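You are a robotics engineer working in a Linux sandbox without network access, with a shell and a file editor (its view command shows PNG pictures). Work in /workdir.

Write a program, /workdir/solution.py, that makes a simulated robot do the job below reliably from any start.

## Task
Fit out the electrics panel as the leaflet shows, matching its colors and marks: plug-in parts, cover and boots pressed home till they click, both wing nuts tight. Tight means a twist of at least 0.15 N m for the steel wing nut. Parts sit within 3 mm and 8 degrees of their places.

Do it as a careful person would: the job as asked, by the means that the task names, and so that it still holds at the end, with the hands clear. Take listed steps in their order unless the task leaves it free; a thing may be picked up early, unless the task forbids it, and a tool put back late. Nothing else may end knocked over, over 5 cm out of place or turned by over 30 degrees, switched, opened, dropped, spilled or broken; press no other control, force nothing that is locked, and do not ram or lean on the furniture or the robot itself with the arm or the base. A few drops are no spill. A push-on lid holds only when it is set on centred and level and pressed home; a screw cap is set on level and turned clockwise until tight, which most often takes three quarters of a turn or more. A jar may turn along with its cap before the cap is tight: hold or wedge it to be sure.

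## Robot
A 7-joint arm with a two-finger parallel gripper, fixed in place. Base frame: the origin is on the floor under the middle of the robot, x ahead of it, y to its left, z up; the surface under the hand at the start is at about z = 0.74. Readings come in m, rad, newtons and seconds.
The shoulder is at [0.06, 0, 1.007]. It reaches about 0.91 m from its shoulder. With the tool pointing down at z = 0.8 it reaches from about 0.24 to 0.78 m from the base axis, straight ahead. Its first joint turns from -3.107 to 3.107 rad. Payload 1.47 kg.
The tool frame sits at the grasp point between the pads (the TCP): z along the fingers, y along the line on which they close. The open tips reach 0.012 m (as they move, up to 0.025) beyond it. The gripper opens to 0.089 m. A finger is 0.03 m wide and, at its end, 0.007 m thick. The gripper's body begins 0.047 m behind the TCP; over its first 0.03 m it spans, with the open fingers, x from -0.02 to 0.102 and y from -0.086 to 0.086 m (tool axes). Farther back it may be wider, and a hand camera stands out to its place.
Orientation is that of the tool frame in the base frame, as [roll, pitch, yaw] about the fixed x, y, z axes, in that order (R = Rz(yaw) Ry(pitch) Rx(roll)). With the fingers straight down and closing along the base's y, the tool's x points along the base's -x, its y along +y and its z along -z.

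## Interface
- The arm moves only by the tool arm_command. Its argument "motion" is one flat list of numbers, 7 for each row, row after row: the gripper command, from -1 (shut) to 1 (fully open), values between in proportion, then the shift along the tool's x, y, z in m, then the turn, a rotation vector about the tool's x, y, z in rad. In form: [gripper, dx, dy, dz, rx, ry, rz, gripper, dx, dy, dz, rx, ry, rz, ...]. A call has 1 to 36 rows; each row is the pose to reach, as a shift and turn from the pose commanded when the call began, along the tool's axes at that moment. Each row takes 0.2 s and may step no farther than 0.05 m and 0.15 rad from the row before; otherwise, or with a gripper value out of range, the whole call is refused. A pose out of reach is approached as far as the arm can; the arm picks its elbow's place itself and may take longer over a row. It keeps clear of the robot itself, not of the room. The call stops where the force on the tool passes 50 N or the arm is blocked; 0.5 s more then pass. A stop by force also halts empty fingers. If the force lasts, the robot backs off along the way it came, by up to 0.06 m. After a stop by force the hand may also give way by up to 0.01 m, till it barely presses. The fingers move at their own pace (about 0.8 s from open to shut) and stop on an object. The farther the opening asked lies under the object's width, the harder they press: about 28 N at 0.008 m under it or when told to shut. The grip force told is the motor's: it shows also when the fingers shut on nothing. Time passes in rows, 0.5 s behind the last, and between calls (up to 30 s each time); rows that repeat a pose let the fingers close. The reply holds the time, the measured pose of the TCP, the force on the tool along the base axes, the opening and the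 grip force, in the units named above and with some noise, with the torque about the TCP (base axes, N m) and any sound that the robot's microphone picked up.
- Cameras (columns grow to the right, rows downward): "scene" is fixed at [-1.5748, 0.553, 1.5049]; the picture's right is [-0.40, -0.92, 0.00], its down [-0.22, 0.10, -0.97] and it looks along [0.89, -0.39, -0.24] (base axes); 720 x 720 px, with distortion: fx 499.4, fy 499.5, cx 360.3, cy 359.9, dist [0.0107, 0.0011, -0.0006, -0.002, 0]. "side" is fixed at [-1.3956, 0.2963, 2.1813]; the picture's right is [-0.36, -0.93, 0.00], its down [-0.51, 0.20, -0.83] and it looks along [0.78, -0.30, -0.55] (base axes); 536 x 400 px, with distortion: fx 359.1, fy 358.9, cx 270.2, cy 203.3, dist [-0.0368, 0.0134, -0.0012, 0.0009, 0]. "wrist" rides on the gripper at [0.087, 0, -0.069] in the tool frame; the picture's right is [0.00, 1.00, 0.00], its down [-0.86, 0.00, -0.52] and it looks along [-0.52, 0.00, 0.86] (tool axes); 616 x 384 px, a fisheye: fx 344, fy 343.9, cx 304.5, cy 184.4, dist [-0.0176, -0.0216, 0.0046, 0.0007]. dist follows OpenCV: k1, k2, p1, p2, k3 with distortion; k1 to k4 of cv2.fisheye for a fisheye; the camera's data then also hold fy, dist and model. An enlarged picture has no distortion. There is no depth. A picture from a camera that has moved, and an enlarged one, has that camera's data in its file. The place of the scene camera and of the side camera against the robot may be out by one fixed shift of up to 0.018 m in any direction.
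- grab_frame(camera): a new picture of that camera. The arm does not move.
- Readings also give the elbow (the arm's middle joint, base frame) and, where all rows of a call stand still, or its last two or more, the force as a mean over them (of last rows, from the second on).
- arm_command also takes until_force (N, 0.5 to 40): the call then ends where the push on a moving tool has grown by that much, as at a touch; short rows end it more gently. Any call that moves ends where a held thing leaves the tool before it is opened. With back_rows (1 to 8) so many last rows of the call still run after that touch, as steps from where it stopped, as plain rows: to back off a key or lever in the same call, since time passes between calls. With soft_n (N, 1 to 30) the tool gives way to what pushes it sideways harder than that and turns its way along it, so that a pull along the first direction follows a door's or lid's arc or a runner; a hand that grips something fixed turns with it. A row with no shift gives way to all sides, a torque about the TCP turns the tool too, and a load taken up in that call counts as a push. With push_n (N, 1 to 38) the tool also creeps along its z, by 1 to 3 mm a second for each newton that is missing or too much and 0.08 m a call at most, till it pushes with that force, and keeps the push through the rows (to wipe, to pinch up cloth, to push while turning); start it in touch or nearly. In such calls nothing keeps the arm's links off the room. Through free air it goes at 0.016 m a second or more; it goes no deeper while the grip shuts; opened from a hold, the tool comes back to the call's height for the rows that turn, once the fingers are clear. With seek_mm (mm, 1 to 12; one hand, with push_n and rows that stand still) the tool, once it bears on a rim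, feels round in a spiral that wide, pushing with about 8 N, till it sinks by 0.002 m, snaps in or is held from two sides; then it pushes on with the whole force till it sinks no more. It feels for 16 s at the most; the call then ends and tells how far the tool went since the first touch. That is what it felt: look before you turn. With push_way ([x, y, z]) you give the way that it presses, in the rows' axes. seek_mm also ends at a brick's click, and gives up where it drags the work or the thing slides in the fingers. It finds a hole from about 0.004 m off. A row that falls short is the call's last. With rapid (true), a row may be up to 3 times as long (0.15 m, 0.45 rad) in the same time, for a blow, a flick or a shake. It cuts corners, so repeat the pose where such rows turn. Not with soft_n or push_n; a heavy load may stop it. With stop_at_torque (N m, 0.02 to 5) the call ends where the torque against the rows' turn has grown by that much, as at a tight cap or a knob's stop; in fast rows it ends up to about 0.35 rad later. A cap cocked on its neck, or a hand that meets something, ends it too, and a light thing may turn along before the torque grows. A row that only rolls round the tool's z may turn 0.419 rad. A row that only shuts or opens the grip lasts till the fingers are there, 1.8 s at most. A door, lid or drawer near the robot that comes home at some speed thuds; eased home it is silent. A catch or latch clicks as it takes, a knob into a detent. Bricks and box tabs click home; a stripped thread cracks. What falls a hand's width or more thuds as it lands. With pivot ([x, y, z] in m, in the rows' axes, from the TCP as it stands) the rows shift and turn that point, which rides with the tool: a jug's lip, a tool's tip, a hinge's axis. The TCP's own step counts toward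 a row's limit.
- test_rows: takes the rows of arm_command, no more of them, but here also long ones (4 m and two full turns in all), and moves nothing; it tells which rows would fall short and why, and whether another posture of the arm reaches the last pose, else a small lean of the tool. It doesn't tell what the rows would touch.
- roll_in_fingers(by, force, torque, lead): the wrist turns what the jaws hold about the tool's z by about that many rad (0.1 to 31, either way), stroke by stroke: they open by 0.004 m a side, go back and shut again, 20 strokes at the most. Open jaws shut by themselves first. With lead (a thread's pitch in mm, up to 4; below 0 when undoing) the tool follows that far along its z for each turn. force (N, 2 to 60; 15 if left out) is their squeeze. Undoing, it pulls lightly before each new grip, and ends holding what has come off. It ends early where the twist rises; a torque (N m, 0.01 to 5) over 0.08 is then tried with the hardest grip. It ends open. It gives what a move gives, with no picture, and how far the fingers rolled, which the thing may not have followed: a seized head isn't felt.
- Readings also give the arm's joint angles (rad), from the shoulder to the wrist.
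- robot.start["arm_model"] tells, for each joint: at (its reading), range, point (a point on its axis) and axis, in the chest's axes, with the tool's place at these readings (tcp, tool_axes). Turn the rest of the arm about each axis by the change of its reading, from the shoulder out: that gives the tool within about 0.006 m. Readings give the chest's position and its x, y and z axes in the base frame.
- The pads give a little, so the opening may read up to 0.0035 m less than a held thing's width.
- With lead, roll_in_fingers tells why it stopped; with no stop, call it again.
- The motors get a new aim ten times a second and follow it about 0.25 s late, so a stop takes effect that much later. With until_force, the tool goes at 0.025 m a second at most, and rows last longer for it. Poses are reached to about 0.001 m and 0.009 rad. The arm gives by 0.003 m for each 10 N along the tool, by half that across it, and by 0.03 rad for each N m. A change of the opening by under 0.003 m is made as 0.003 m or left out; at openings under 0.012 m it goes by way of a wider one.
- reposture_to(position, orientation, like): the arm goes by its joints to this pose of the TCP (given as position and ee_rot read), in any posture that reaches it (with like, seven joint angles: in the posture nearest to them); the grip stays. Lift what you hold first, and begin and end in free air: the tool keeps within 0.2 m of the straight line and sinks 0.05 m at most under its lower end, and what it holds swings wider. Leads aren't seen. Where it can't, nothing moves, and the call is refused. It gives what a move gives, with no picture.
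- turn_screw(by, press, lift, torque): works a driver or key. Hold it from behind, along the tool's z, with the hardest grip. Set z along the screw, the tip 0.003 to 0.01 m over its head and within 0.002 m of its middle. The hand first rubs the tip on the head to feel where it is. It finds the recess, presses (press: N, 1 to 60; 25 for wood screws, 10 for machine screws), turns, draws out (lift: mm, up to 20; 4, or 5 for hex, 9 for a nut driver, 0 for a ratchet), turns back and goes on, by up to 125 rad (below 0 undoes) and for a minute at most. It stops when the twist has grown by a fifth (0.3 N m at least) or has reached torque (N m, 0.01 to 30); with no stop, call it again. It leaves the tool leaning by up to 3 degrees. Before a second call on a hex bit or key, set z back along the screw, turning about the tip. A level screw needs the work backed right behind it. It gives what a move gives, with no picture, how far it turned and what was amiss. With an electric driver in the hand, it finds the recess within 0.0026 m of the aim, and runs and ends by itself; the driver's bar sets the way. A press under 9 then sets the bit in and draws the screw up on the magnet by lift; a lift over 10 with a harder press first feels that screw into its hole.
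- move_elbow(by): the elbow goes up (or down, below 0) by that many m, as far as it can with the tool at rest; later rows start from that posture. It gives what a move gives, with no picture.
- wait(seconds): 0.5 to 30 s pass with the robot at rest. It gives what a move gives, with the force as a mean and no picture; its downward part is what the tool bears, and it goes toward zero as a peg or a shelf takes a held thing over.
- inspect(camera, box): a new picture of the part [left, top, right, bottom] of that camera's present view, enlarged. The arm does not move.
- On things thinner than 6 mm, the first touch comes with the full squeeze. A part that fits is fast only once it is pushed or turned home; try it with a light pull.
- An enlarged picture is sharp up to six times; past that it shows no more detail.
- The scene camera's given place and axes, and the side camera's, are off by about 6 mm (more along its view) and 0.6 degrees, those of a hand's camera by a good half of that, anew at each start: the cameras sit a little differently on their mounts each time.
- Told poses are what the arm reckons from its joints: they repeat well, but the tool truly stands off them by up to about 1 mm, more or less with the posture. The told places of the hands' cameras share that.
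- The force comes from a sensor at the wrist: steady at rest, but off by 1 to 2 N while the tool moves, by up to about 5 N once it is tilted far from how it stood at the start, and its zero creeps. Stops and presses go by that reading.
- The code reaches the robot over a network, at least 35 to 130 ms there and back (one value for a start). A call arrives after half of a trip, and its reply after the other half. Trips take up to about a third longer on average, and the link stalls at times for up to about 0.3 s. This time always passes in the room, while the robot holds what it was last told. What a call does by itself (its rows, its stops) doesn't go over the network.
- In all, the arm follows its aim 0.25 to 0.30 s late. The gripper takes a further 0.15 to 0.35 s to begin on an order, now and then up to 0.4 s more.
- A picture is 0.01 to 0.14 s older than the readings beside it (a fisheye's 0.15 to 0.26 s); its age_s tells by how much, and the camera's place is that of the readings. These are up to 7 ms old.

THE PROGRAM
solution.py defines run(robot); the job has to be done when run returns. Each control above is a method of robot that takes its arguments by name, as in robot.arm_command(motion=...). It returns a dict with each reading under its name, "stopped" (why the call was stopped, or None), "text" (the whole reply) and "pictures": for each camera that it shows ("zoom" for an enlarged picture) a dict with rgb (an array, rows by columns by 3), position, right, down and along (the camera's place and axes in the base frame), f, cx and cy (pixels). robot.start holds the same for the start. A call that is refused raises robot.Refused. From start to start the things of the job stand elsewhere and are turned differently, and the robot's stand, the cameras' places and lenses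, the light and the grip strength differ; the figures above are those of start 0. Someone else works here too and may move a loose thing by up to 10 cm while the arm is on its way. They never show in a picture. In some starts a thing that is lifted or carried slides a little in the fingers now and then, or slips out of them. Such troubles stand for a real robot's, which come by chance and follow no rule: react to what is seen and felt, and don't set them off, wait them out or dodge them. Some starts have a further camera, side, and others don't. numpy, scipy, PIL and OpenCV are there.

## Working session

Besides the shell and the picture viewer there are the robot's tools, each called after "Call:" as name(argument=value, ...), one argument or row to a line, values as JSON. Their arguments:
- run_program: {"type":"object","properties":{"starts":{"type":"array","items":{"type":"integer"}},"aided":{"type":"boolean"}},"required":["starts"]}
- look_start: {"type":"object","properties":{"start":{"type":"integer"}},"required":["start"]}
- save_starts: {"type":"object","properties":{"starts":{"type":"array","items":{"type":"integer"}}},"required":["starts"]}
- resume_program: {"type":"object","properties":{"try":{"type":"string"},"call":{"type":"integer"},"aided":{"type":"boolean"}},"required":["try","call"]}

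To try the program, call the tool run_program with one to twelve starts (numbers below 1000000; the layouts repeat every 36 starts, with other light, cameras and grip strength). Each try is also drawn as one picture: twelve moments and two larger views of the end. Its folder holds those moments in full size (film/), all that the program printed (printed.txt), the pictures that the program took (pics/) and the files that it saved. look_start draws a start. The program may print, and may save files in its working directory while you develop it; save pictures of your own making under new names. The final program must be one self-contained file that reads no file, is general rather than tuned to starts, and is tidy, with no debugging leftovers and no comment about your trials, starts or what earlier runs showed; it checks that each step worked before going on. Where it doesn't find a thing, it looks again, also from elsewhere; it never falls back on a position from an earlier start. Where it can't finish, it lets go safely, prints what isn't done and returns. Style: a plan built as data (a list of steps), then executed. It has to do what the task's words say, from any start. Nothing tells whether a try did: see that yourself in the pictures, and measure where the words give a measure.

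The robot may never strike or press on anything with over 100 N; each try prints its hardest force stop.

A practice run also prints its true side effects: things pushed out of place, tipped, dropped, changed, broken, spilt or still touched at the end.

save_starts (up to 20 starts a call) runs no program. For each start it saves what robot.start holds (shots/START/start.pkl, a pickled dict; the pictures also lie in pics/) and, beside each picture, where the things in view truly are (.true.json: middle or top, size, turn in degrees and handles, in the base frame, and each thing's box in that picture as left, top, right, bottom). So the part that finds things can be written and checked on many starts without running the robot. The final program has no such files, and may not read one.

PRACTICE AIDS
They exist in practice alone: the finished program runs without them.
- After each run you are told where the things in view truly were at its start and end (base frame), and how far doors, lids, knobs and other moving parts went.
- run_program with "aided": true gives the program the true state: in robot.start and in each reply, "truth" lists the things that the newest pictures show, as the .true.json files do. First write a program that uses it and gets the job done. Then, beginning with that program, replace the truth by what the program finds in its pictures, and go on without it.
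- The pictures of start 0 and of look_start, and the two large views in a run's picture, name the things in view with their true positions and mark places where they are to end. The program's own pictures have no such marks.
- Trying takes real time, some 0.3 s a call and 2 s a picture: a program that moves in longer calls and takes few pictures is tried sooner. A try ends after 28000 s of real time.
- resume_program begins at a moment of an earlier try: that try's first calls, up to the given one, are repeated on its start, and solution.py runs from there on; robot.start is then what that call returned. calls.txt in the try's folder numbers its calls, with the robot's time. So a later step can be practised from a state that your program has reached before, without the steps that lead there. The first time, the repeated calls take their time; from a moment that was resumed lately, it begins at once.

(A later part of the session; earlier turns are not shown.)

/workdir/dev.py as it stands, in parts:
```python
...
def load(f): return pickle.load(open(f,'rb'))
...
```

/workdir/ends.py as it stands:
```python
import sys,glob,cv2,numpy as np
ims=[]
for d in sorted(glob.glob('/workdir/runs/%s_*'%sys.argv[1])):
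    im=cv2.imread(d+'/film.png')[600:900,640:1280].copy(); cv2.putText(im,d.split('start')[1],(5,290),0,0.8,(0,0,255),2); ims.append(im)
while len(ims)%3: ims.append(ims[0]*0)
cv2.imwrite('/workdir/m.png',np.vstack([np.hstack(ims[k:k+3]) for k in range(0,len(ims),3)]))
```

View /workdir/m.png

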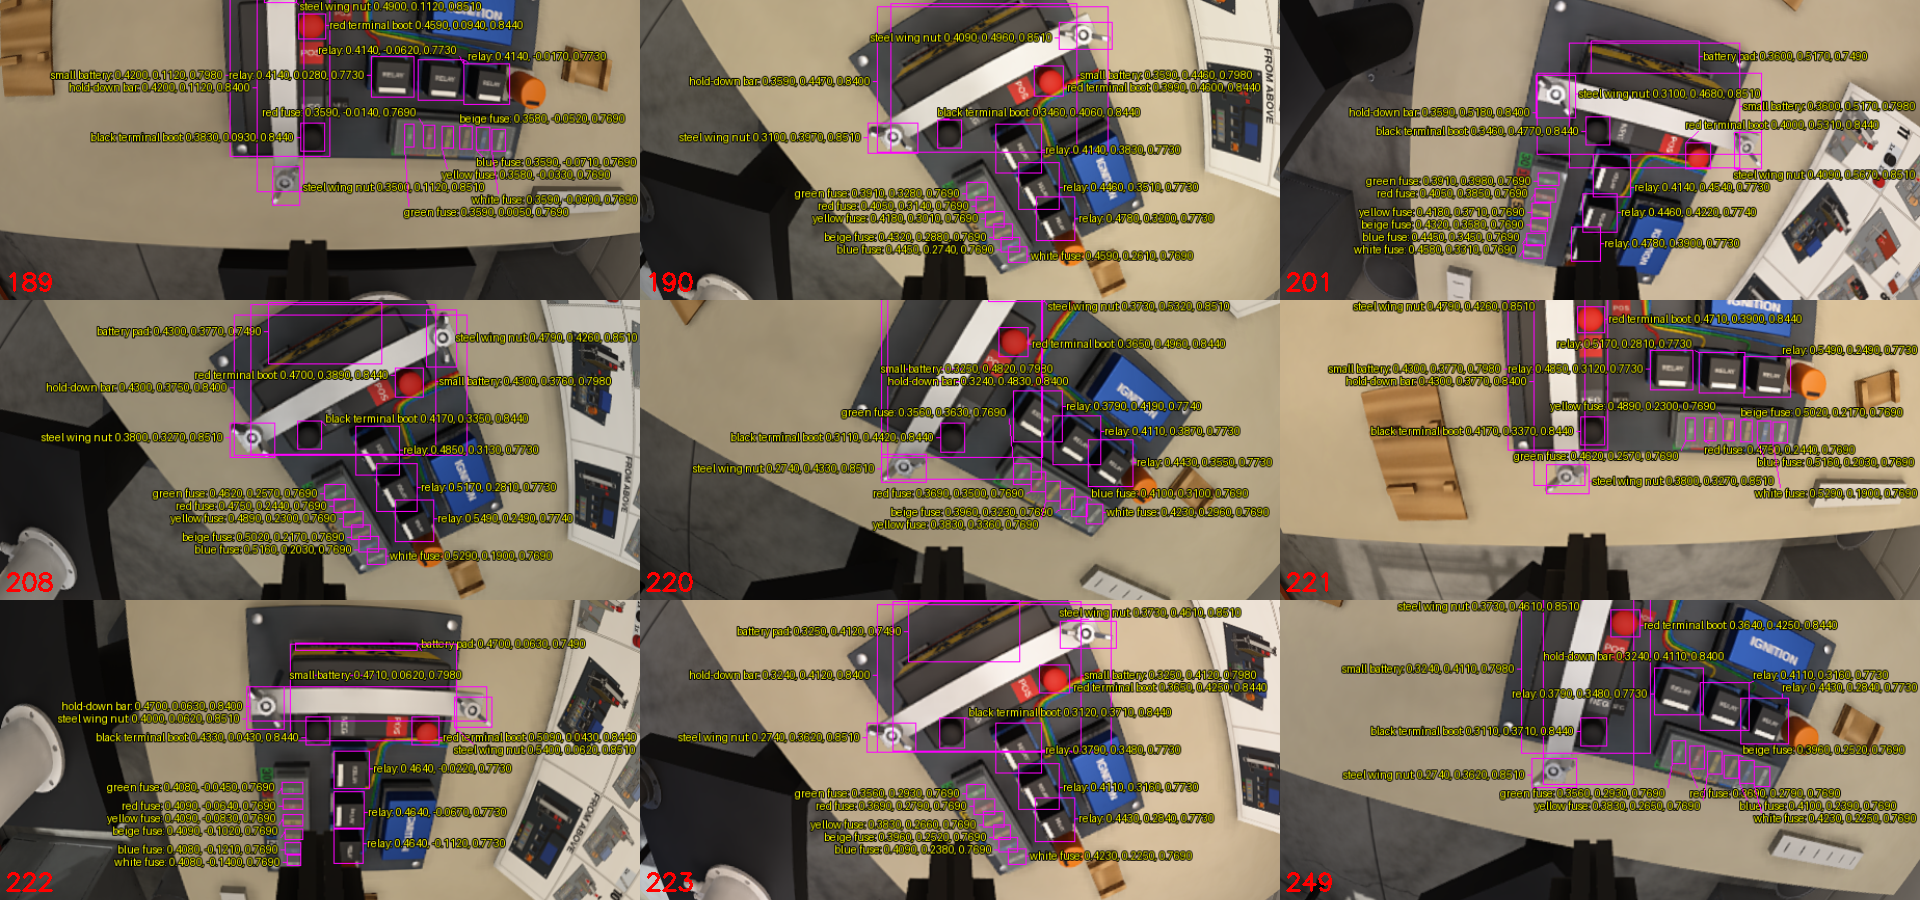

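```bash
cd /workdir; cat runs/056_start189/pics/1440_zoom.json; echo; cat runs/056_start189/printed.txt | head; ls runs/056_start189/pics | wc -l; ls start0/pics; sed -n 1,155p src/20_models.py | grep -n -A14 'def flasher_shape'
```

```text
{"position": [0.3856, -0.0025, 0.9538], "right": [-0.9999, -0.0105, -0.0037], "down": [-0.0109, 0.8555, 0.5176], "along": [-0.0023, 0.5176, -0.8556], "f": 516.4, "cx": 313.6, "cy": 197.3, "age_s": 0.232}
trying again: the ignition unit is not where it was
trying again: the relay does not go in
the panel is fitted out
430
000_scene.json
000_scene.png
000_side.json
000_side.png
000_wrist.json
000_wrist.png
50:def flasher_shape():
51-    s = Shape(1.5).cylinder(0, 0, 15, 0, 30, 'orange', bevel=1.2).mark(rectangle(-8.7, 0, 4, 16), 30.2, 'black')
52-    return with_blades(s, FLASHER_BLADES, 11, 6.4)
53-
54-
55-def fuse_shape(colour):
56-    s = Shape(1.0).box(0, 0, 18.95, 5.06, 3, 12.3, colour, bevel=0.4).box(0, 0, 14.4, 4.2, 0, 3, colour)
57-    return with_blades(s, FUSE_BLADES, 6.6, 5.3)
58-
59-
60-def nut_shape():
61-    s = Shape(1.0).cylinder(0, 0, 6.5, 0, 9, 'metal', bevel=0.3)
62-    for angle in (0, np.pi):
63-        s.prism(WING, -1.45, 1.45, 'metal', at=spin(angle * Z) @ ALONG_X)
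64-    return s.mark(ring(3.5), 9).mark(ring(3.5), 0, at=spin(np.pi * X)).done()
```

```bash
cd /workdir; cat > chk.py <<'EOF'
# chk.py RUN "start:x,y,yaw ..." (battery middle, panel yaw): crops of flasher + cover from the latest own picture that shows them
import sys,glob,json,cv2,numpy as np,os
rows=[]
for a in sys.argv[2:]:
    s,p=a.split(':'); bx,by,yaw=map(float,p.split(',')); c,n=np.cos(np.radians(yaw)),np.sin(np.radians(yaw))
    R=np.array([[c,-n,0],[n,c,0],[0,0,1]]); o=np.array([bx,by,0.74])-R@[0,0.095,0]
    d='/workdir/runs/%s_start%s/pics/'%(sys.argv[1],s); fs=sorted(glob.glob(d+'*_zoom.json'),key=lambda f:-int(os.path.basename(f).split('_')[0]))
    cells=[]
    for pt,r in (((-6,-124,56),32),((-62,-59.5,35),70),((58,-59,40),55)):
        P=o+R@np.array(pt)/1000; best=None
        for f in fs[:170]:
            j=json.load(open(f)); v=P-j['position']; z=v@j['along']
            if z<=0: continue
            u,w=j['f']*(v@j['right'])/z+j['cx'],j['f']*(v@j['down'])/z+j['cy']; q=j['f']*r/1000/z
            if min(u,w)-q*0.55>0 and max(u,w)+q*0.55<616 and -v[2]/np.linalg.norm(v)>0.6: best=(f,u,w,q,j); break
        if not best: cells.append(np.zeros((200,200,3),np.uint8)); continue
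        f,u,w,q,j=best; im=cv2.imread(f.replace('.json','.png'))
        # rectify to the panel's plane, x up, y left
        g=np.linspace(1,-1,200)*r/1000; G=P+(g[:,None,None]*R[:,0]+g[None,:,None]*R[:,1]); V=G-j['position']; z=V@j['along']
        im=cv2.remap(im,(j['f']*(V@j['right'])/z+j['cx']).astype(np.float32),(j['f']*(V@j['down'])/z+j['cy']).astype(np.float32),cv2.INTER_LINEAR)
        cv2.putText(im,s+' #'+os.path.basename(f).split('_')[0],(2,14),0,0.5,(0,255,255),1); cells.append(im)
    rows.append(np.hstack(cells))
while len(rows)%3: rows.append(rows[0]*0)
cv2.imwrite('/workdir/m.png',np.vstack([np.hstack(rows[k:k+3]) for k in range(0,len(rows),3)]))
EOF
python3 chk.py 056 189:0.42,0.112,0 190:0.359,0.446,45 201:0.36,0.517,45 208:0.43,0.376,45 249:0.324,0.411,45 220:0.325,0.482,45 221:0.43,0.377,45 222:0.471,0.062,0 223:0.325,0.412,45
```

```text
(no output)
```

View /workdir/m.png

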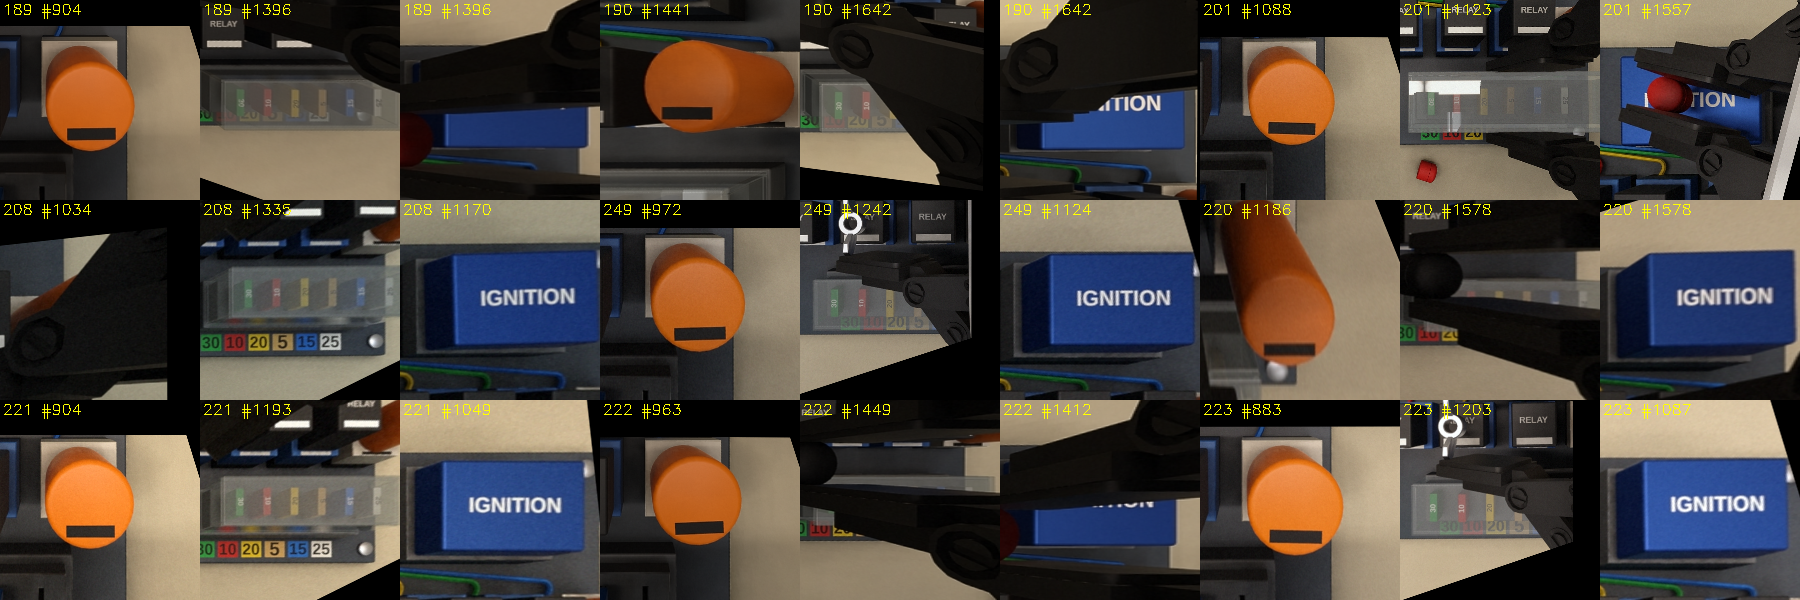

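```bash
cd /workdir; for d in runs/056_*; do echo $d $(stat -c %y $d/solution.py | cut -c12-19) $(stat -c %y $d/pics/000_wrist.png | cut -c12-19) $(stat -c %y $d/calls.txt | cut -c12-19); done; grep 'snapshot.* end' runs/054*/log.txt | cut -c1-120; free -m; cmp solution.py final_056.py && echo same
```

```text
runs/056_start189 18:47:53 00:00:00 00:00:00
runs/056_start190 18:47:54 00:00:00 00:00:00
runs/056_start201 18:48:07 00:00:00 00:00:00
runs/056_start208 18:47:41 00:00:00 00:00:00
runs/056_start220 18:47:41 00:00:00 00:00:00
runs/056_start221 18:47:41 00:00:00 00:00:00
runs/056_start222 18:47:41 00:00:00 00:00:00
runs/056_start223 18:47:54 00:00:00 00:00:00
runs/056_start249 18:47:53 00:00:00 00:00:00
runs/054_start188/log.txt:=== snapshot 1432 end t 2141 real 2199 cpu 207 MB 398
runs/054_start202/log.txt:=== snapshot 1358 end t 2073 real 2125 cpu 187 MB 335
runs/054_start207/log.txt:=== snapshot 1500 end t 2201 real 2275 cpu 223 MB 320
runs/054_start211/log.txt:=== snapshot 1497 end t 2162 real 2236 cpu 210 MB 328
runs/054_start212/log.txt:=== snapshot 1596 end t 2304 real 2422 cpu 284 MB 336
runs/054_start213/log.txt:=== snapshot 1139 end t 1716 real 1854 cpu 296 MB 330
runs/054_start214/log.txt:=== snapshot 1326 end t 1968 real 2005 cpu 164 MB 329
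runs/054_start215/log.txt:=== snapshot 1658 end t 2628 real 2644 cpu 380 MB 343
runs/054_start219/log.txt:=== snapshot 1350 end t 1946 real 2033 cpu 180 MB 330
               total        used        free      shared  buff/cache   available
Mem:            3984         420        2772          13        1087        3563
Swap:              0           0           0
same
```

Call:
run_program(
  starts=[252,253,254,263,264,265,266,267,268],
)

```text
start 252: the program ran to its end; ended at 2353 s after 1549 calls; force stops 2, the hardest at 54 N; side effects: none; picture: runs/057_start252/film.png
truly, at the start (base frame, m): battery pad middle [0.141, 0.75, 0.758], turned -34.0 degrees; small battery middle [0.165, 0.507, 0.786], turned -5.0 degrees; hold-down bar middle [0.196, 0.713, 0.758], turned -34.0 degrees; steel wing nut middle [0.325, 0.694, 0.746], turned 76.0 degrees; red terminal boot middle [0.326, 0.284, 0.747], turned 114.0 degrees; steel wing nut middle [0.264, 0.299, 0.746], turned -164.0 degrees; black terminal boot middle [0.375, 0.193, 0.747], turned 61.0 degrees; red fuse middle [0.285, 0.222, 0.743], turned 30.0 degrees; blue fuse middle [0.238, 0.36, 0.743], turned 170.0 degrees; white fuse middle [0.728, 0.172, 0.743], turned -92.0 degrees; green fuse middle [0.659, 0.191, 0.743], turned 131.0 degrees; relay middle [0.657, 0.274, 0.754], turned -154.0 degrees; relay middle [0.658, 0.057, 0.754], turned -161.0 degrees; relay middle [0.358, 0.24, 0.754], turned 139.0 degrees; flasher middle [0.478, 0.198, 0.755], turned -128.0 degrees; ignition unit middle [0.564, 0.162, 0.754], turned -4.0 degrees
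truly, at the end (base frame, m): battery pad middle [0.323, 0.483, 0.749], turned 135.0 degrees; small battery middle [0.324, 0.482, 0.798], turned -45.0 degrees; hold-down bar middle [0.324, 0.483, 0.84], turned 135.0 degrees; steel wing nut middle [0.373, 0.532, 0.851], turned -166.0 degrees; red terminal boot middle [0.364, 0.496, 0.844], turned -179.0 degrees; steel wing nut middle [0.274, 0.433, 0.851], turned 9.0 degrees; black terminal boot middle [0.31, 0.442, 0.844], turned 150.0 degrees; beige fuse middle [0.396, 0.323, 0.769], turned 134.0 degrees; red fuse middle [0.369, 0.35, 0.769], turned -45.0 degrees; blue fuse middle [0.41, 0.309, 0.769], turned 134.0 degrees; yellow fuse middle [0.383, 0.336, 0.769], turned 135.0 degrees; white fuse middle [0.423, 0.296, 0.769], turned -45.0 degrees; green fuse middle [0.356, 0.363, 0.769], turned -43.0 degrees; relay middle [0.411, 0.387, 0.773], turned -46.0 degrees; relay middle [0.379, 0.419, 0.773], turned -45.0 degrees; relay middle [0.443, 0.355, 0.773], turned -45.0 degrees
trying again: the red fuse does not stand in its seat
trying again: the blue fuse does not go in
trying again: the white fuse is not in the fingers
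the panel is fitted out

start 253: the program ran to its end; ended at 2226 s after 1451 calls; force stops 0; side effects: none; picture: runs/057_start253/film.png
truly, at the start (base frame, m): battery pad middle [0.507, 0.358, 0.758], turned -92.0 degrees; small battery middle [0.563, 0.208, 0.786], turned -113.0 degrees; hold-down bar middle [0.504, 0.292, 0.758], turned -92.0 degrees; steel wing nut middle [0.309, 0.287, 0.746], turned 128.0 degrees; red terminal boot middle [0.396, 0.163, 0.747], turned 134.0 degrees; steel wing nut middle [0.299, 0.011, 0.746], turned 117.0 degrees; black terminal boot middle [0.33, 0.398, 0.747], turned -21.0 degrees; beige fuse middle [0.634, -0.175, 0.743], turned 16.0 degrees; red fuse middle [0.481, -0.365, 0.743], turned 152.0 degrees; blue fuse middle [0.423, -0.449, 0.743], turned -61.0 degrees; yellow fuse middle [0.29, -0.052, 0.743], turned 4.0 degrees; white fuse middle [0.374, -0.133, 0.749], turned -142.0 degrees; green fuse middle [0.504, -0.165, 0.749], turned -115.0 degrees; relay middle [0.398, -0.276, 0.754], turned 54.0 degrees; relay middle [0.573, -0.24, 0.754], turned -140.0 degrees; relay middle [0.371, -0.514, 0.754], turned 125.0 degrees
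truly, at the end (base frame, m): battery pad middle [0.469, 0.061, 0.749], turned 90.0 degrees; small battery middle [0.471, 0.062, 0.798], turned -90.0 degrees; hold-down bar middle [0.47, 0.063, 0.84], turned -90.0 degrees; steel wing nut middle [0.54, 0.062, 0.851], turned -30.0 degrees; red terminal boot middle [0.509, 0.043, 0.844], turned 171.0 degrees; steel wing nut middle [0.4, 0.062, 0.851], turned -45.0 degrees; black terminal boot middle [0.433, 0.043, 0.844], turned -23.0 degrees; beige fuse middle [0.409, -0.102, 0.769], turned 89.0 degrees; red fuse middle [0.409, -0.064, 0.769], turned -90.0 degrees; blue fuse middle [0.409, -0.121, 0.769], turned 89.0 degrees; yellow fuse middle [0.408, -0.083, 0.769], turned 91.0 degrees; white fuse middle [0.409, -0.14, 0.769], turned 90.0 degrees; green fuse middle [0.408, -0.045, 0.769], turned -91.0 degrees; relay middle [0.464, -0.067, 0.773], turned -90.0 degrees; relay middle [0.464, -0.022, 0.773], turned -90.0 degrees; relay middle [0.464, -0.112, 0.773], turned -90.0 degrees
trying again: the beige fuse is not in the fingers
the panel is fitted out

start 254: the program ran to its end; ended at 2206 s after 1462 calls; force stops 0; side effects: none; picture: runs/057_start254/film.png
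truly, at the start (base frame, m): battery pad middle [0.269, 0.646, 0.758], turned -29.0 degrees; small battery middle [0.171, 0.482, 0.786], turned 123.0 degrees; hold-down bar middle [0.327, 0.614, 0.758], turned -29.0 degrees; steel wing nut middle [0.1, 0.709, 0.746], turned 18.0 degrees; red terminal boot middle [0.116, 0.635, 0.747], turned -126.0 degrees; steel wing nut middle [0.278, 0.253, 0.746], turned -170.0 degrees; black terminal boot middle [0.489, 0.419, 0.747], turned -64.0 degrees; beige fuse middle [0.543, 0.386, 0.743], turned 111.0 degrees; red fuse middle [0.506, 0.155, 0.743], turned -105.0 degrees; blue fuse middle [0.809, 0.059, 0.743], turned 118.0 degrees; yellow fuse middle [0.326, 0.273, 0.749], turned -95.0 degrees; white fuse middle [0.671, 0.164, 0.743], turned -161.0 degrees; green fuse middle [0.612, -0.075, 0.743], turned -96.0 degrees; relay middle [0.704, 0.124, 0.754], turned -101.0 degrees; relay middle [0.688, -0.029, 0.754], turned -163.0 degrees; relay middle [0.549, 0.06, 0.754], turned -96.0 degrees
truly, at the end (base frame, m): battery pad middle [0.324, 0.412, 0.749], turned -45.0 degrees; small battery middle [0.324, 0.412, 0.798], turned -45.0 degrees; hold-down bar middle [0.324, 0.412, 0.84], turned -45.0 degrees; steel wing nut middle [0.373, 0.461, 0.851], turned 15.0 degrees; red terminal boot middle [0.365, 0.426, 0.844], turned -42.0 degrees; steel wing nut middle [0.274, 0.362, 0.851], turned -11.0 degrees; black terminal boot middle [0.311, 0.372, 0.844], turned 11.0 degrees; beige fuse middle [0.396, 0.252, 0.769], turned 134.0 degrees; red fuse middle [0.369, 0.279, 0.769], turned 134.0 degrees; blue fuse middle [0.41, 0.239, 0.769], turned 135.0 degrees; yellow fuse middle [0.383, 0.266, 0.769], turned 134.0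 degrees; white fuse middle [0.423, 0.225, 0.769], turned -45.0 degrees; green fuse middle [0.356, 0.293, 0.769], turned 134.0 degrees; relay middle [0.443, 0.284, 0.774], turned -45.0 degrees; relay middle [0.411, 0.316, 0.773], turned -44.0 degrees; relay middle [0.379, 0.348, 0.773], turned -45.0 degrees
trying again: the white fuse does not go in
the panel is fitted out

start 263: the program ran to its end; ended at 2204 s after 1509 calls; force stops 1, the hardest at 50 N; side effects: none; picture: runs/057_start263/film.png
truly, at the start (base frame, m): battery pad middle [0.247, 0.679, 0.758], turned -34.0 degrees; small battery middle [0.42, 0.601, 0.786], turned 135.0 degrees; hold-down bar middle [0.302, 0.643, 0.758], turned -34.0 degrees; steel wing nut middle [0.208, 0.418, 0.746], turned -95.0 degrees; red terminal boot middle [0.411, 0.173, 0.747], turned 152.0 degrees; steel wing nut middle [0.38, 0.335, 0.746], turned 153.0 degrees; black terminal boot middle [0.173, 0.544, 0.747], turned -72.0 degrees; beige fuse middle [0.455, 0.199, 0.743], turned -152.0 degrees; red fuse middle [0.781, 0.246, 0.743], turned -179.0 degrees; blue fuse middle [0.574, 0.332, 0.749], turned -132.0 degrees; yellow fuse middle [0.882, 0.193, 0.743], turned 116.0 degrees; white fuse middle [0.543, 0.047, 0.743], turned 88.0 degrees; green fuse middle [0.414, 0.229, 0.743], turned 61.0 degrees; relay middle [0.773, 0.133, 0.754], turned 63.0 degrees; relay middle [0.854, 0.273, 0.754], turned -150.0 degrees; relay middle [0.536, 0.165, 0.754], turned 66.0 degrees
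truly, at the end (base frame, m): battery pad middle [0.465, 0.412, 0.749], turned 135.0 degrees; small battery middle [0.466, 0.411, 0.798], turned -45.0 degrees; hold-down bar middle [0.466, 0.412, 0.84], turned -44.0 degrees; steel wing nut middle [0.515, 0.461, 0.851], turned -165.0 degrees; red terminal boot middle [0.506, 0.424, 0.844], turned -104.0 degrees; steel wing nut middle [0.416, 0.362, 0.851], turned -9.0 degrees; black terminal boot middle [0.452, 0.371, 0.844], turned 58.0 degrees; beige fuse middle [0.538, 0.252, 0.769], turned -46.0 degrees; red fuse middle [0.511, 0.279, 0.769], turned 135.0 degrees; blue fuse middle [0.551, 0.238, 0.769], turned -46.0 degrees; yellow fuse middle [0.524, 0.266, 0.769], turned 135.0 degrees; white fuse middle [0.565, 0.225, 0.769], turned 135.0 degrees; green fuse middle [0.497, 0.292, 0.769], turned -44.0 degrees; relay middle [0.584, 0.284, 0.773], turned -45.0 degrees; relay middle [0.52, 0.348, 0.773], turned -45.0 degrees; relay middle [0.552, 0.316, 0.773], turned -45.0 degrees
trying again: the beige fuse is not where it was
the panel is fitted out

start 264: the program ran to its end; ended at 4692 s after 2765 calls; force stops 0; side effects: none; picture: runs/057_start264/film.png
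truly, at the start (base frame, m): battery pad middle [0.142, 0.802, 0.758], turned -59.0 degrees; small battery middle [-0.042, 0.654, 0.786], turned -124.0 degrees; hold-down bar middle [0.176, 0.746, 0.758], turned -59.0 degrees; steel wing nut middle [0.11, 0.452, 0.746], turned -10.0 degrees; red terminal boot middle [0.166, 0.546, 0.747], turned 28.0 degrees; steel wing nut middle [0.373, 0.594, 0.746], turned -168.0 degrees; black terminal boot middle [0.099, 0.624, 0.747], turned 127.0 degrees; beige fuse middle [0.305, 0.433, 0.749], turned -127.0 degrees; red fuse middle [0.586, 0.115, 0.743], turned -136.0 degrees; blue fuse middle [0.597, 0.206, 0.743], turned 51.0 degrees; yellow fuse middle [0.342, 0.24, 0.743], turned 152.0 degrees; white fuse middle [0.625, 0.236, 0.743], turned -178.0 degrees; green fuse middle [0.683, 0.229, 0.743], turned 34.0 degrees; relay middle [0.228, 0.38, 0.754], turned -32.0 degrees; relay middle [0.48, 0.256, 0.754], turned -87.0 degrees; relay middle [0.377, 0.149, 0.754], turned 135.0 degrees
truly, at the end (base frame, m): battery pad middle [0.289, 0.518, 0.749], turned -45.0 degrees; small battery middle [0.288, 0.517, 0.798], turned -45.0 degrees; hold-down bar middle [0.289, 0.518, 0.84], turned 135.0 degrees; steel wing nut middle [0.338, 0.567, 0.851], turned 30.0 degrees; red terminal boot middle [-0.108, 0.116, 0.054], turned 127.0 degrees; steel wing nut middle [0.239, 0.468, 0.851], turned 8.0 degrees; black terminal boot middle [0.099, 0.624, 0.747], turned 127.0 degrees; beige fuse middle [0.361, 0.358, 0.769], turned -45.0 degrees; red fuse middle [0.334, 0.385, 0.769], turned 135.0 degrees; blue fuse middle [0.374, 0.345, 0.769], turned 135.0 degrees; yellow fuse middle [0.347, 0.372, 0.769], turned 135.0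 degrees; white fuse middle [0.388, 0.331, 0.769], turned -45.0 degrees; green fuse middle [0.321, 0.399, 0.769], turned -45.0 degrees; relay middle [0.407, 0.39, 0.773], turned -45.0 degrees; relay middle [0.375, 0.422, 0.774], turned -45.0 degrees; relay middle [0.344, 0.454, 0.773], turned -45.0 degrees
trying again: the green fuse does not go in
trying again: the beige fuse does not go in
trying again: the arm fell short (the held thing left the tool; the commanded pose is now the measured one)
trying again: the red boot does not come into the right grip
trying again: something is in the way of the fingers at the red boot
trying again: something is in the way of the fingers at the red boot
trying again: there is no way to grip the red boot
trying again: the red boot is not where it was
trying again: the red boot is not in the fingers
trying again: the red boot is nowhere to be seen
giving up: it went wrong 8 times
not done: fit the red boot, fit the black boot

start 265: the program ran to its end; ended at 2402 s after 1552 calls; force stops 0; side effects: none; picture: runs/057_start265/film.png
truly, at the start (base frame, m): battery pad middle [0.12, 0.623, 0.758], turned -47.0 degrees; small battery middle [0.212, 0.439, 0.786], turned 56.0 degrees; hold-down bar middle [0.165, 0.575, 0.758], turned -47.0 degrees; steel wing nut middle [0.129, 0.389, 0.746], turned 156.0 degrees; red terminal boot middle [0.269, 0.227, 0.747], turned 134.0 degrees; steel wing nut middle [0.312, 0.624, 0.746], turned -59.0 degrees; black terminal boot middle [0.159, 0.322, 0.747], turned 58.0 degrees; blue fuse middle [0.346, 0.188, 0.743], turned 28.0 degrees; yellow fuse middle [0.338, 0.128, 0.743], turned -172.0 degrees; white fuse middle [0.479, 0.105, 0.743], turned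 42.0 degrees; green fuse middle [0.693, 0.354, 0.743], turned 134.0 degrees; relay middle [0.707, -0.035, 0.754], turned -17.0 degrees; relay middle [0.548, 0.131, 0.754], turned 40.0 degrees; relay middle [0.657, -0.14, 0.754], turned 175.0 degrees; flasher middle [0.412, 0.144, 0.755], turned -127.0 degrees; ignition unit middle [0.729, 0.155, 0.754], turned 171.0 degrees
truly, at the end (base frame, m): battery pad middle [0.36, 0.376, 0.749], turned -45.0 degrees; small battery middle [0.359, 0.376, 0.798], turned -45.0 degrees; hold-down bar middle [0.359, 0.376, 0.84], turned 136.0 degrees; steel wing nut middle [0.31, 0.327, 0.851], turned -1.0 degrees; red terminal boot middle [0.399, 0.389, 0.844], turned -177.0 degrees; steel wing nut middle [0.409, 0.426, 0.851], turned 15.0 degrees; black terminal boot middle [0.345, 0.336, 0.844], turned 93.0 degrees; beige fuse middle [0.432, 0.217, 0.769], turned -45.0 degrees; red fuse middle [0.405, 0.244, 0.769], turned -45.0 degrees; blue fuse middle [0.445, 0.203, 0.769], turned 135.0 degrees; yellow fuse middle [0.418, 0.23, 0.769], turned -46.0 degrees; white fuse middle [0.458, 0.19, 0.769], turned 135.0 degrees; green fuse middle [0.391, 0.257, 0.769], turned -45.0 degrees; relay middle [0.446, 0.281, 0.774], turned -45.0 degrees; relay middle [0.478, 0.249, 0.773], turned -45.0 degrees; relay middle [0.414, 0.312, 0.773], turned -45.0 degrees
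trying again: the ignition unit is not where it was
trying again: the arm fell short (stopped in row 1: the held thing left the tool; the commanded pose is now the measured one)
trying again: the arm fell short (stopped in row 1: the held thing left the tool; the commanded pose is now the measured one)
trying again: the flasher does not go in
trying again: the beige fuse does not go in
the panel is fitted out

start 266: the program ran to its end; ended at 2029 s after 1378 calls; force stops 0; side effects: none; picture: runs/057_start266/film.png
truly, at the start (base frame, m): battery pad middle [0.024, 0.786, 0.758], turned -36.0 degrees; small battery middle [0.091, 0.578, 0.786], turned -105.0 degrees; hold-down bar middle [0.077, 0.747, 0.758], turned -36.0 degrees; steel wing nut middle [-0.131, 0.689, 0.746], turned -173.0 degrees; red terminal boot middle [0.328, 0.617, 0.747], turned 6.0 degrees; steel wing nut middle [0.055, 0.474, 0.746], turned 40.0 degrees; black terminal boot middle [-0.059, 0.534, 0.747], turned 55.0 degrees; beige fuse middle [0.43, 0.363, 0.743], turned -65.0 degrees; red fuse middle [0.432, 0.444, 0.749], turned 72.0 degrees; blue fuse middle [0.378, 0.229, 0.743], turned 177.0 degrees; yellow fuse middle [0.396, 0.317, 0.743], turned -159.0 degrees; white fuse middle [0.226, 0.382, 0.749], turned -41.0 degrees; green fuse middle [0.477, 0.045, 0.743], turned 48.0 degrees; relay middle [0.487, 0.201, 0.754], turned -73.0 degrees; relay middle [0.569, 0.27, 0.754], turned 135.0 degrees; relay middle [0.421, 0.188, 0.754], turned 39.0 degrees
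truly, at the end (base frame, m): battery pad middle [0.218, 0.518, 0.749], turned -45.0 degrees; small battery middle [0.219, 0.518, 0.798], turned -45.0 degrees; hold-down bar middle [0.218, 0.518, 0.84], turned 135.0 degrees; steel wing nut middle [0.267, 0.567, 0.851], turned -150.0 degrees; red terminal boot middle [0.259, 0.531, 0.844], turned 74.0 degrees; steel wing nut middle [0.168, 0.468, 0.851], turned 24.0 degrees; black terminal boot middle [0.205, 0.477, 0.844], turned 125.0 degrees; beige fuse middle [0.29, 0.358, 0.769], turned -45.0 degrees; red fuse middle [0.263, 0.385, 0.769], turned 135.0 degrees; blue fuse middle [0.304, 0.345, 0.769], turned 134.0 degrees; yellow fuse middle [0.277, 0.372, 0.769], turned -46.0 degrees; white fuse middle [0.317, 0.331, 0.769], turned 135.0 degrees; green fuse middle [0.25, 0.399, 0.769], turned -46.0 degrees; relay middle [0.305, 0.422, 0.773], turned -45.0 degrees; relay middle [0.273, 0.454, 0.773], turned -45.0 degrees; relay middle [0.337, 0.39, 0.773], turned -46.0 degrees
trying again: the arm fell short (the held thing left the tool; the commanded pose is now the measured one)
the panel is fitted out

start 267: the program ran to its end; ended at 2144 s after 1455 calls; force stops 0; side effects: none; picture: runs/057_start267/film.png
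truly, at the start (base frame, m): battery pad middle [0.114, 0.625, 0.758], turned -43.0 degrees; small battery middle [0.24, 0.479, 0.786], turned 166.0 degrees; hold-down bar middle [0.163, 0.58, 0.758], turned -43.0 degrees; steel wing nut middle [0.119, 0.376, 0.746], turned 53.0 degrees; red terminal boot middle [0.27, 0.227, 0.747], turned -160.0 degrees; steel wing nut middle [0.175, 0.33, 0.746], turned -38.0 degrees; black terminal boot middle [0.367, 0.549, 0.747], turned -37.0 degrees; beige fuse middle [0.488, 0.134, 0.743], turned -28.0 degrees; red fuse middle [0.449, 0.322, 0.749], turned -179.0 degrees; blue fuse middle [0.317, 0.214, 0.743], turned 130.0 degrees; yellow fuse middle [0.664, 0.248, 0.743], turned 147.0 degrees; white fuse middle [0.43, 0.007, 0.743], turned 10.0 degrees; green fuse middle [0.371, 0.071, 0.743], turned -127.0 degrees; relay middle [0.535, 0.399, 0.754], turned -130.0 degrees; relay middle [0.615, 0.267, 0.754], turned 127.0 degrees; relay middle [0.745, 0.143, 0.754], turned -140.0 degrees
truly, at the end (base frame, m): battery pad middle [0.36, 0.376, 0.749], turned 136.0 degrees; small battery middle [0.359, 0.376, 0.798], turned -45.0 degrees; hold-down bar middle [0.36, 0.377, 0.84], turned 135.0 degrees; steel wing nut middle [0.409, 0.426, 0.851], turned 14.0 degrees; red terminal boot middle [0.399, 0.389, 0.844], turned -104.0 degrees; steel wing nut middle [0.31, 0.327, 0.851], turned 0.0 degrees; black terminal boot middle [0.345, 0.335, 0.844], turned 48.0 degrees; beige fuse middle [0.432, 0.217, 0.769], turned -45.0 degrees; red fuse middle [0.405, 0.244, 0.769], turned -46.0 degrees; blue fuse middle [0.445, 0.203, 0.769], turned -45.0 degrees; yellow fuse middle [0.418, 0.23, 0.769], turned -46.0 degrees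; white fuse middle [0.458, 0.19, 0.769], turned -45.0 degrees; green fuse middle [0.391, 0.257, 0.769], turned -45.0 degrees; relay middle [0.446, 0.281, 0.774], turned -45.0 degrees; relay middle [0.478, 0.249, 0.773], turned -45.0 degrees; relay middle [0.414, 0.313, 0.773], turned -44.0 degrees
trying again: the arm refused a move (it found no way there; nothing moved)
trying again: the arm refused a move (it found no way there; nothing moved)
trying again: the arm refused a move (it found no way there; nothing moved)
trying again: the arm refused a move (it found no way there; nothing moved)
trying again: the arm refused a move (it found no way there; nothing moved)
trying again: the arm refused a move (it found no way there; nothing moved)
the panel is fitted out

start 268: the program ran to its end; ended at 2071 s after 1416 calls; force stops 1, the hardest at 80 N; side effects: none; picture: runs/057_start268/film.png
truly, at the start (base frame, m): battery pad middle [0.1, 0.708, 0.758], turned -39.0 degrees; small battery middle [0.197, 0.563, 0.786], turned 83.0 degrees; hold-down bar middle [0.151, 0.667, 0.758], turned -39.0 degrees; steel wing nut middle [0.121, 0.399, 0.746], turned 131.0 degrees; red terminal boot middle [0.157, 0.461, 0.747], turned -75.0 degrees; steel wing nut middle [0.15, 0.321, 0.746], turned 112.0 degrees; black terminal boot middle [0.171, 0.358, 0.747], turned -60.0 degrees; beige fuse middle [0.274, 0.477, 0.749], turned -32.0 degrees; red fuse middle [0.293, 0.362, 0.749], turned -131.0 degrees; blue fuse middle [0.551, 0.261, 0.743], turned -70.0 degrees; yellow fuse middle [0.282, 0.31, 0.749], turned -123.0 degrees; white fuse middle [0.298, 0.236, 0.743], turned 149.0 degrees; relay middle [0.202, 0.289, 0.754],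 turned -157.0 degrees; relay middle [0.403, 0.048, 0.754], turned 73.0 degrees; relay middle [0.598, 0.057, 0.754], turned 28.0 degrees; flasher middle [0.636, 0.229, 0.755], turned 1.0 degrees
truly, at the end (base frame, m): battery pad middle [0.288, 0.447, 0.749], turned -45.0 degrees; small battery middle [0.289, 0.447, 0.798], turned -45.0 degrees; hold-down bar middle [0.289, 0.448, 0.84], turned -45.0 degrees; steel wing nut middle [0.338, 0.496, 0.851], turned 30.0 degrees; red terminal boot middle [0.329, 0.461, 0.844], turned -8.0 degrees; steel wing nut middle [0.239, 0.397, 0.851], turned 8.0 degrees; black terminal boot middle [0.276, 0.407, 0.844], turned 35.0 degrees; beige fuse middle [0.361, 0.288, 0.769], turned 135.0 degrees; red fuse middle [0.334, 0.314, 0.769], turned 134.0 degrees; blue fuse middle [0.374, 0.274, 0.769], turned 134.0 degrees; yellow fuse middle [0.347, 0.301, 0.769], turned 135.0 degrees; white fuse middle [0.388, 0.261, 0.769], turned 135.0 degrees; green fuse middle [0.321, 0.328, 0.769], turned -45.0 degrees; relay middle [0.407, 0.32, 0.773], turned -45.0 degrees; relay middle [0.344, 0.383, 0.773], turned -45.0 degrees; relay middle [0.375, 0.351, 0.773], turned -45.0 degrees
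the panel is fitted out
```

```bash
cd /workdir; cmp solution.py final_056.py && echo same; ls runs/057_start268 runs/057_start268/film; grep -v -E '^[0-9]+ [0-9.]+ s (arm_command|wait|inspect|reposture_to)$' runs/057_start268/calls.txt | cut -c1-200 | head -40; python3 ends.py 057
```

```text
same
runs/057_start268:
calls.txt
film
film.png
pics
printed.txt
solution.py

runs/057_start268/film:
00_0s.png
01_58s.png
02_135s.png
03_222s.png
04_342s.png
05_527s.png
06_723s.png
07_941s.png
08_1158s.png
09_1426s.png
10_1756s.png
11_2071s.png
```

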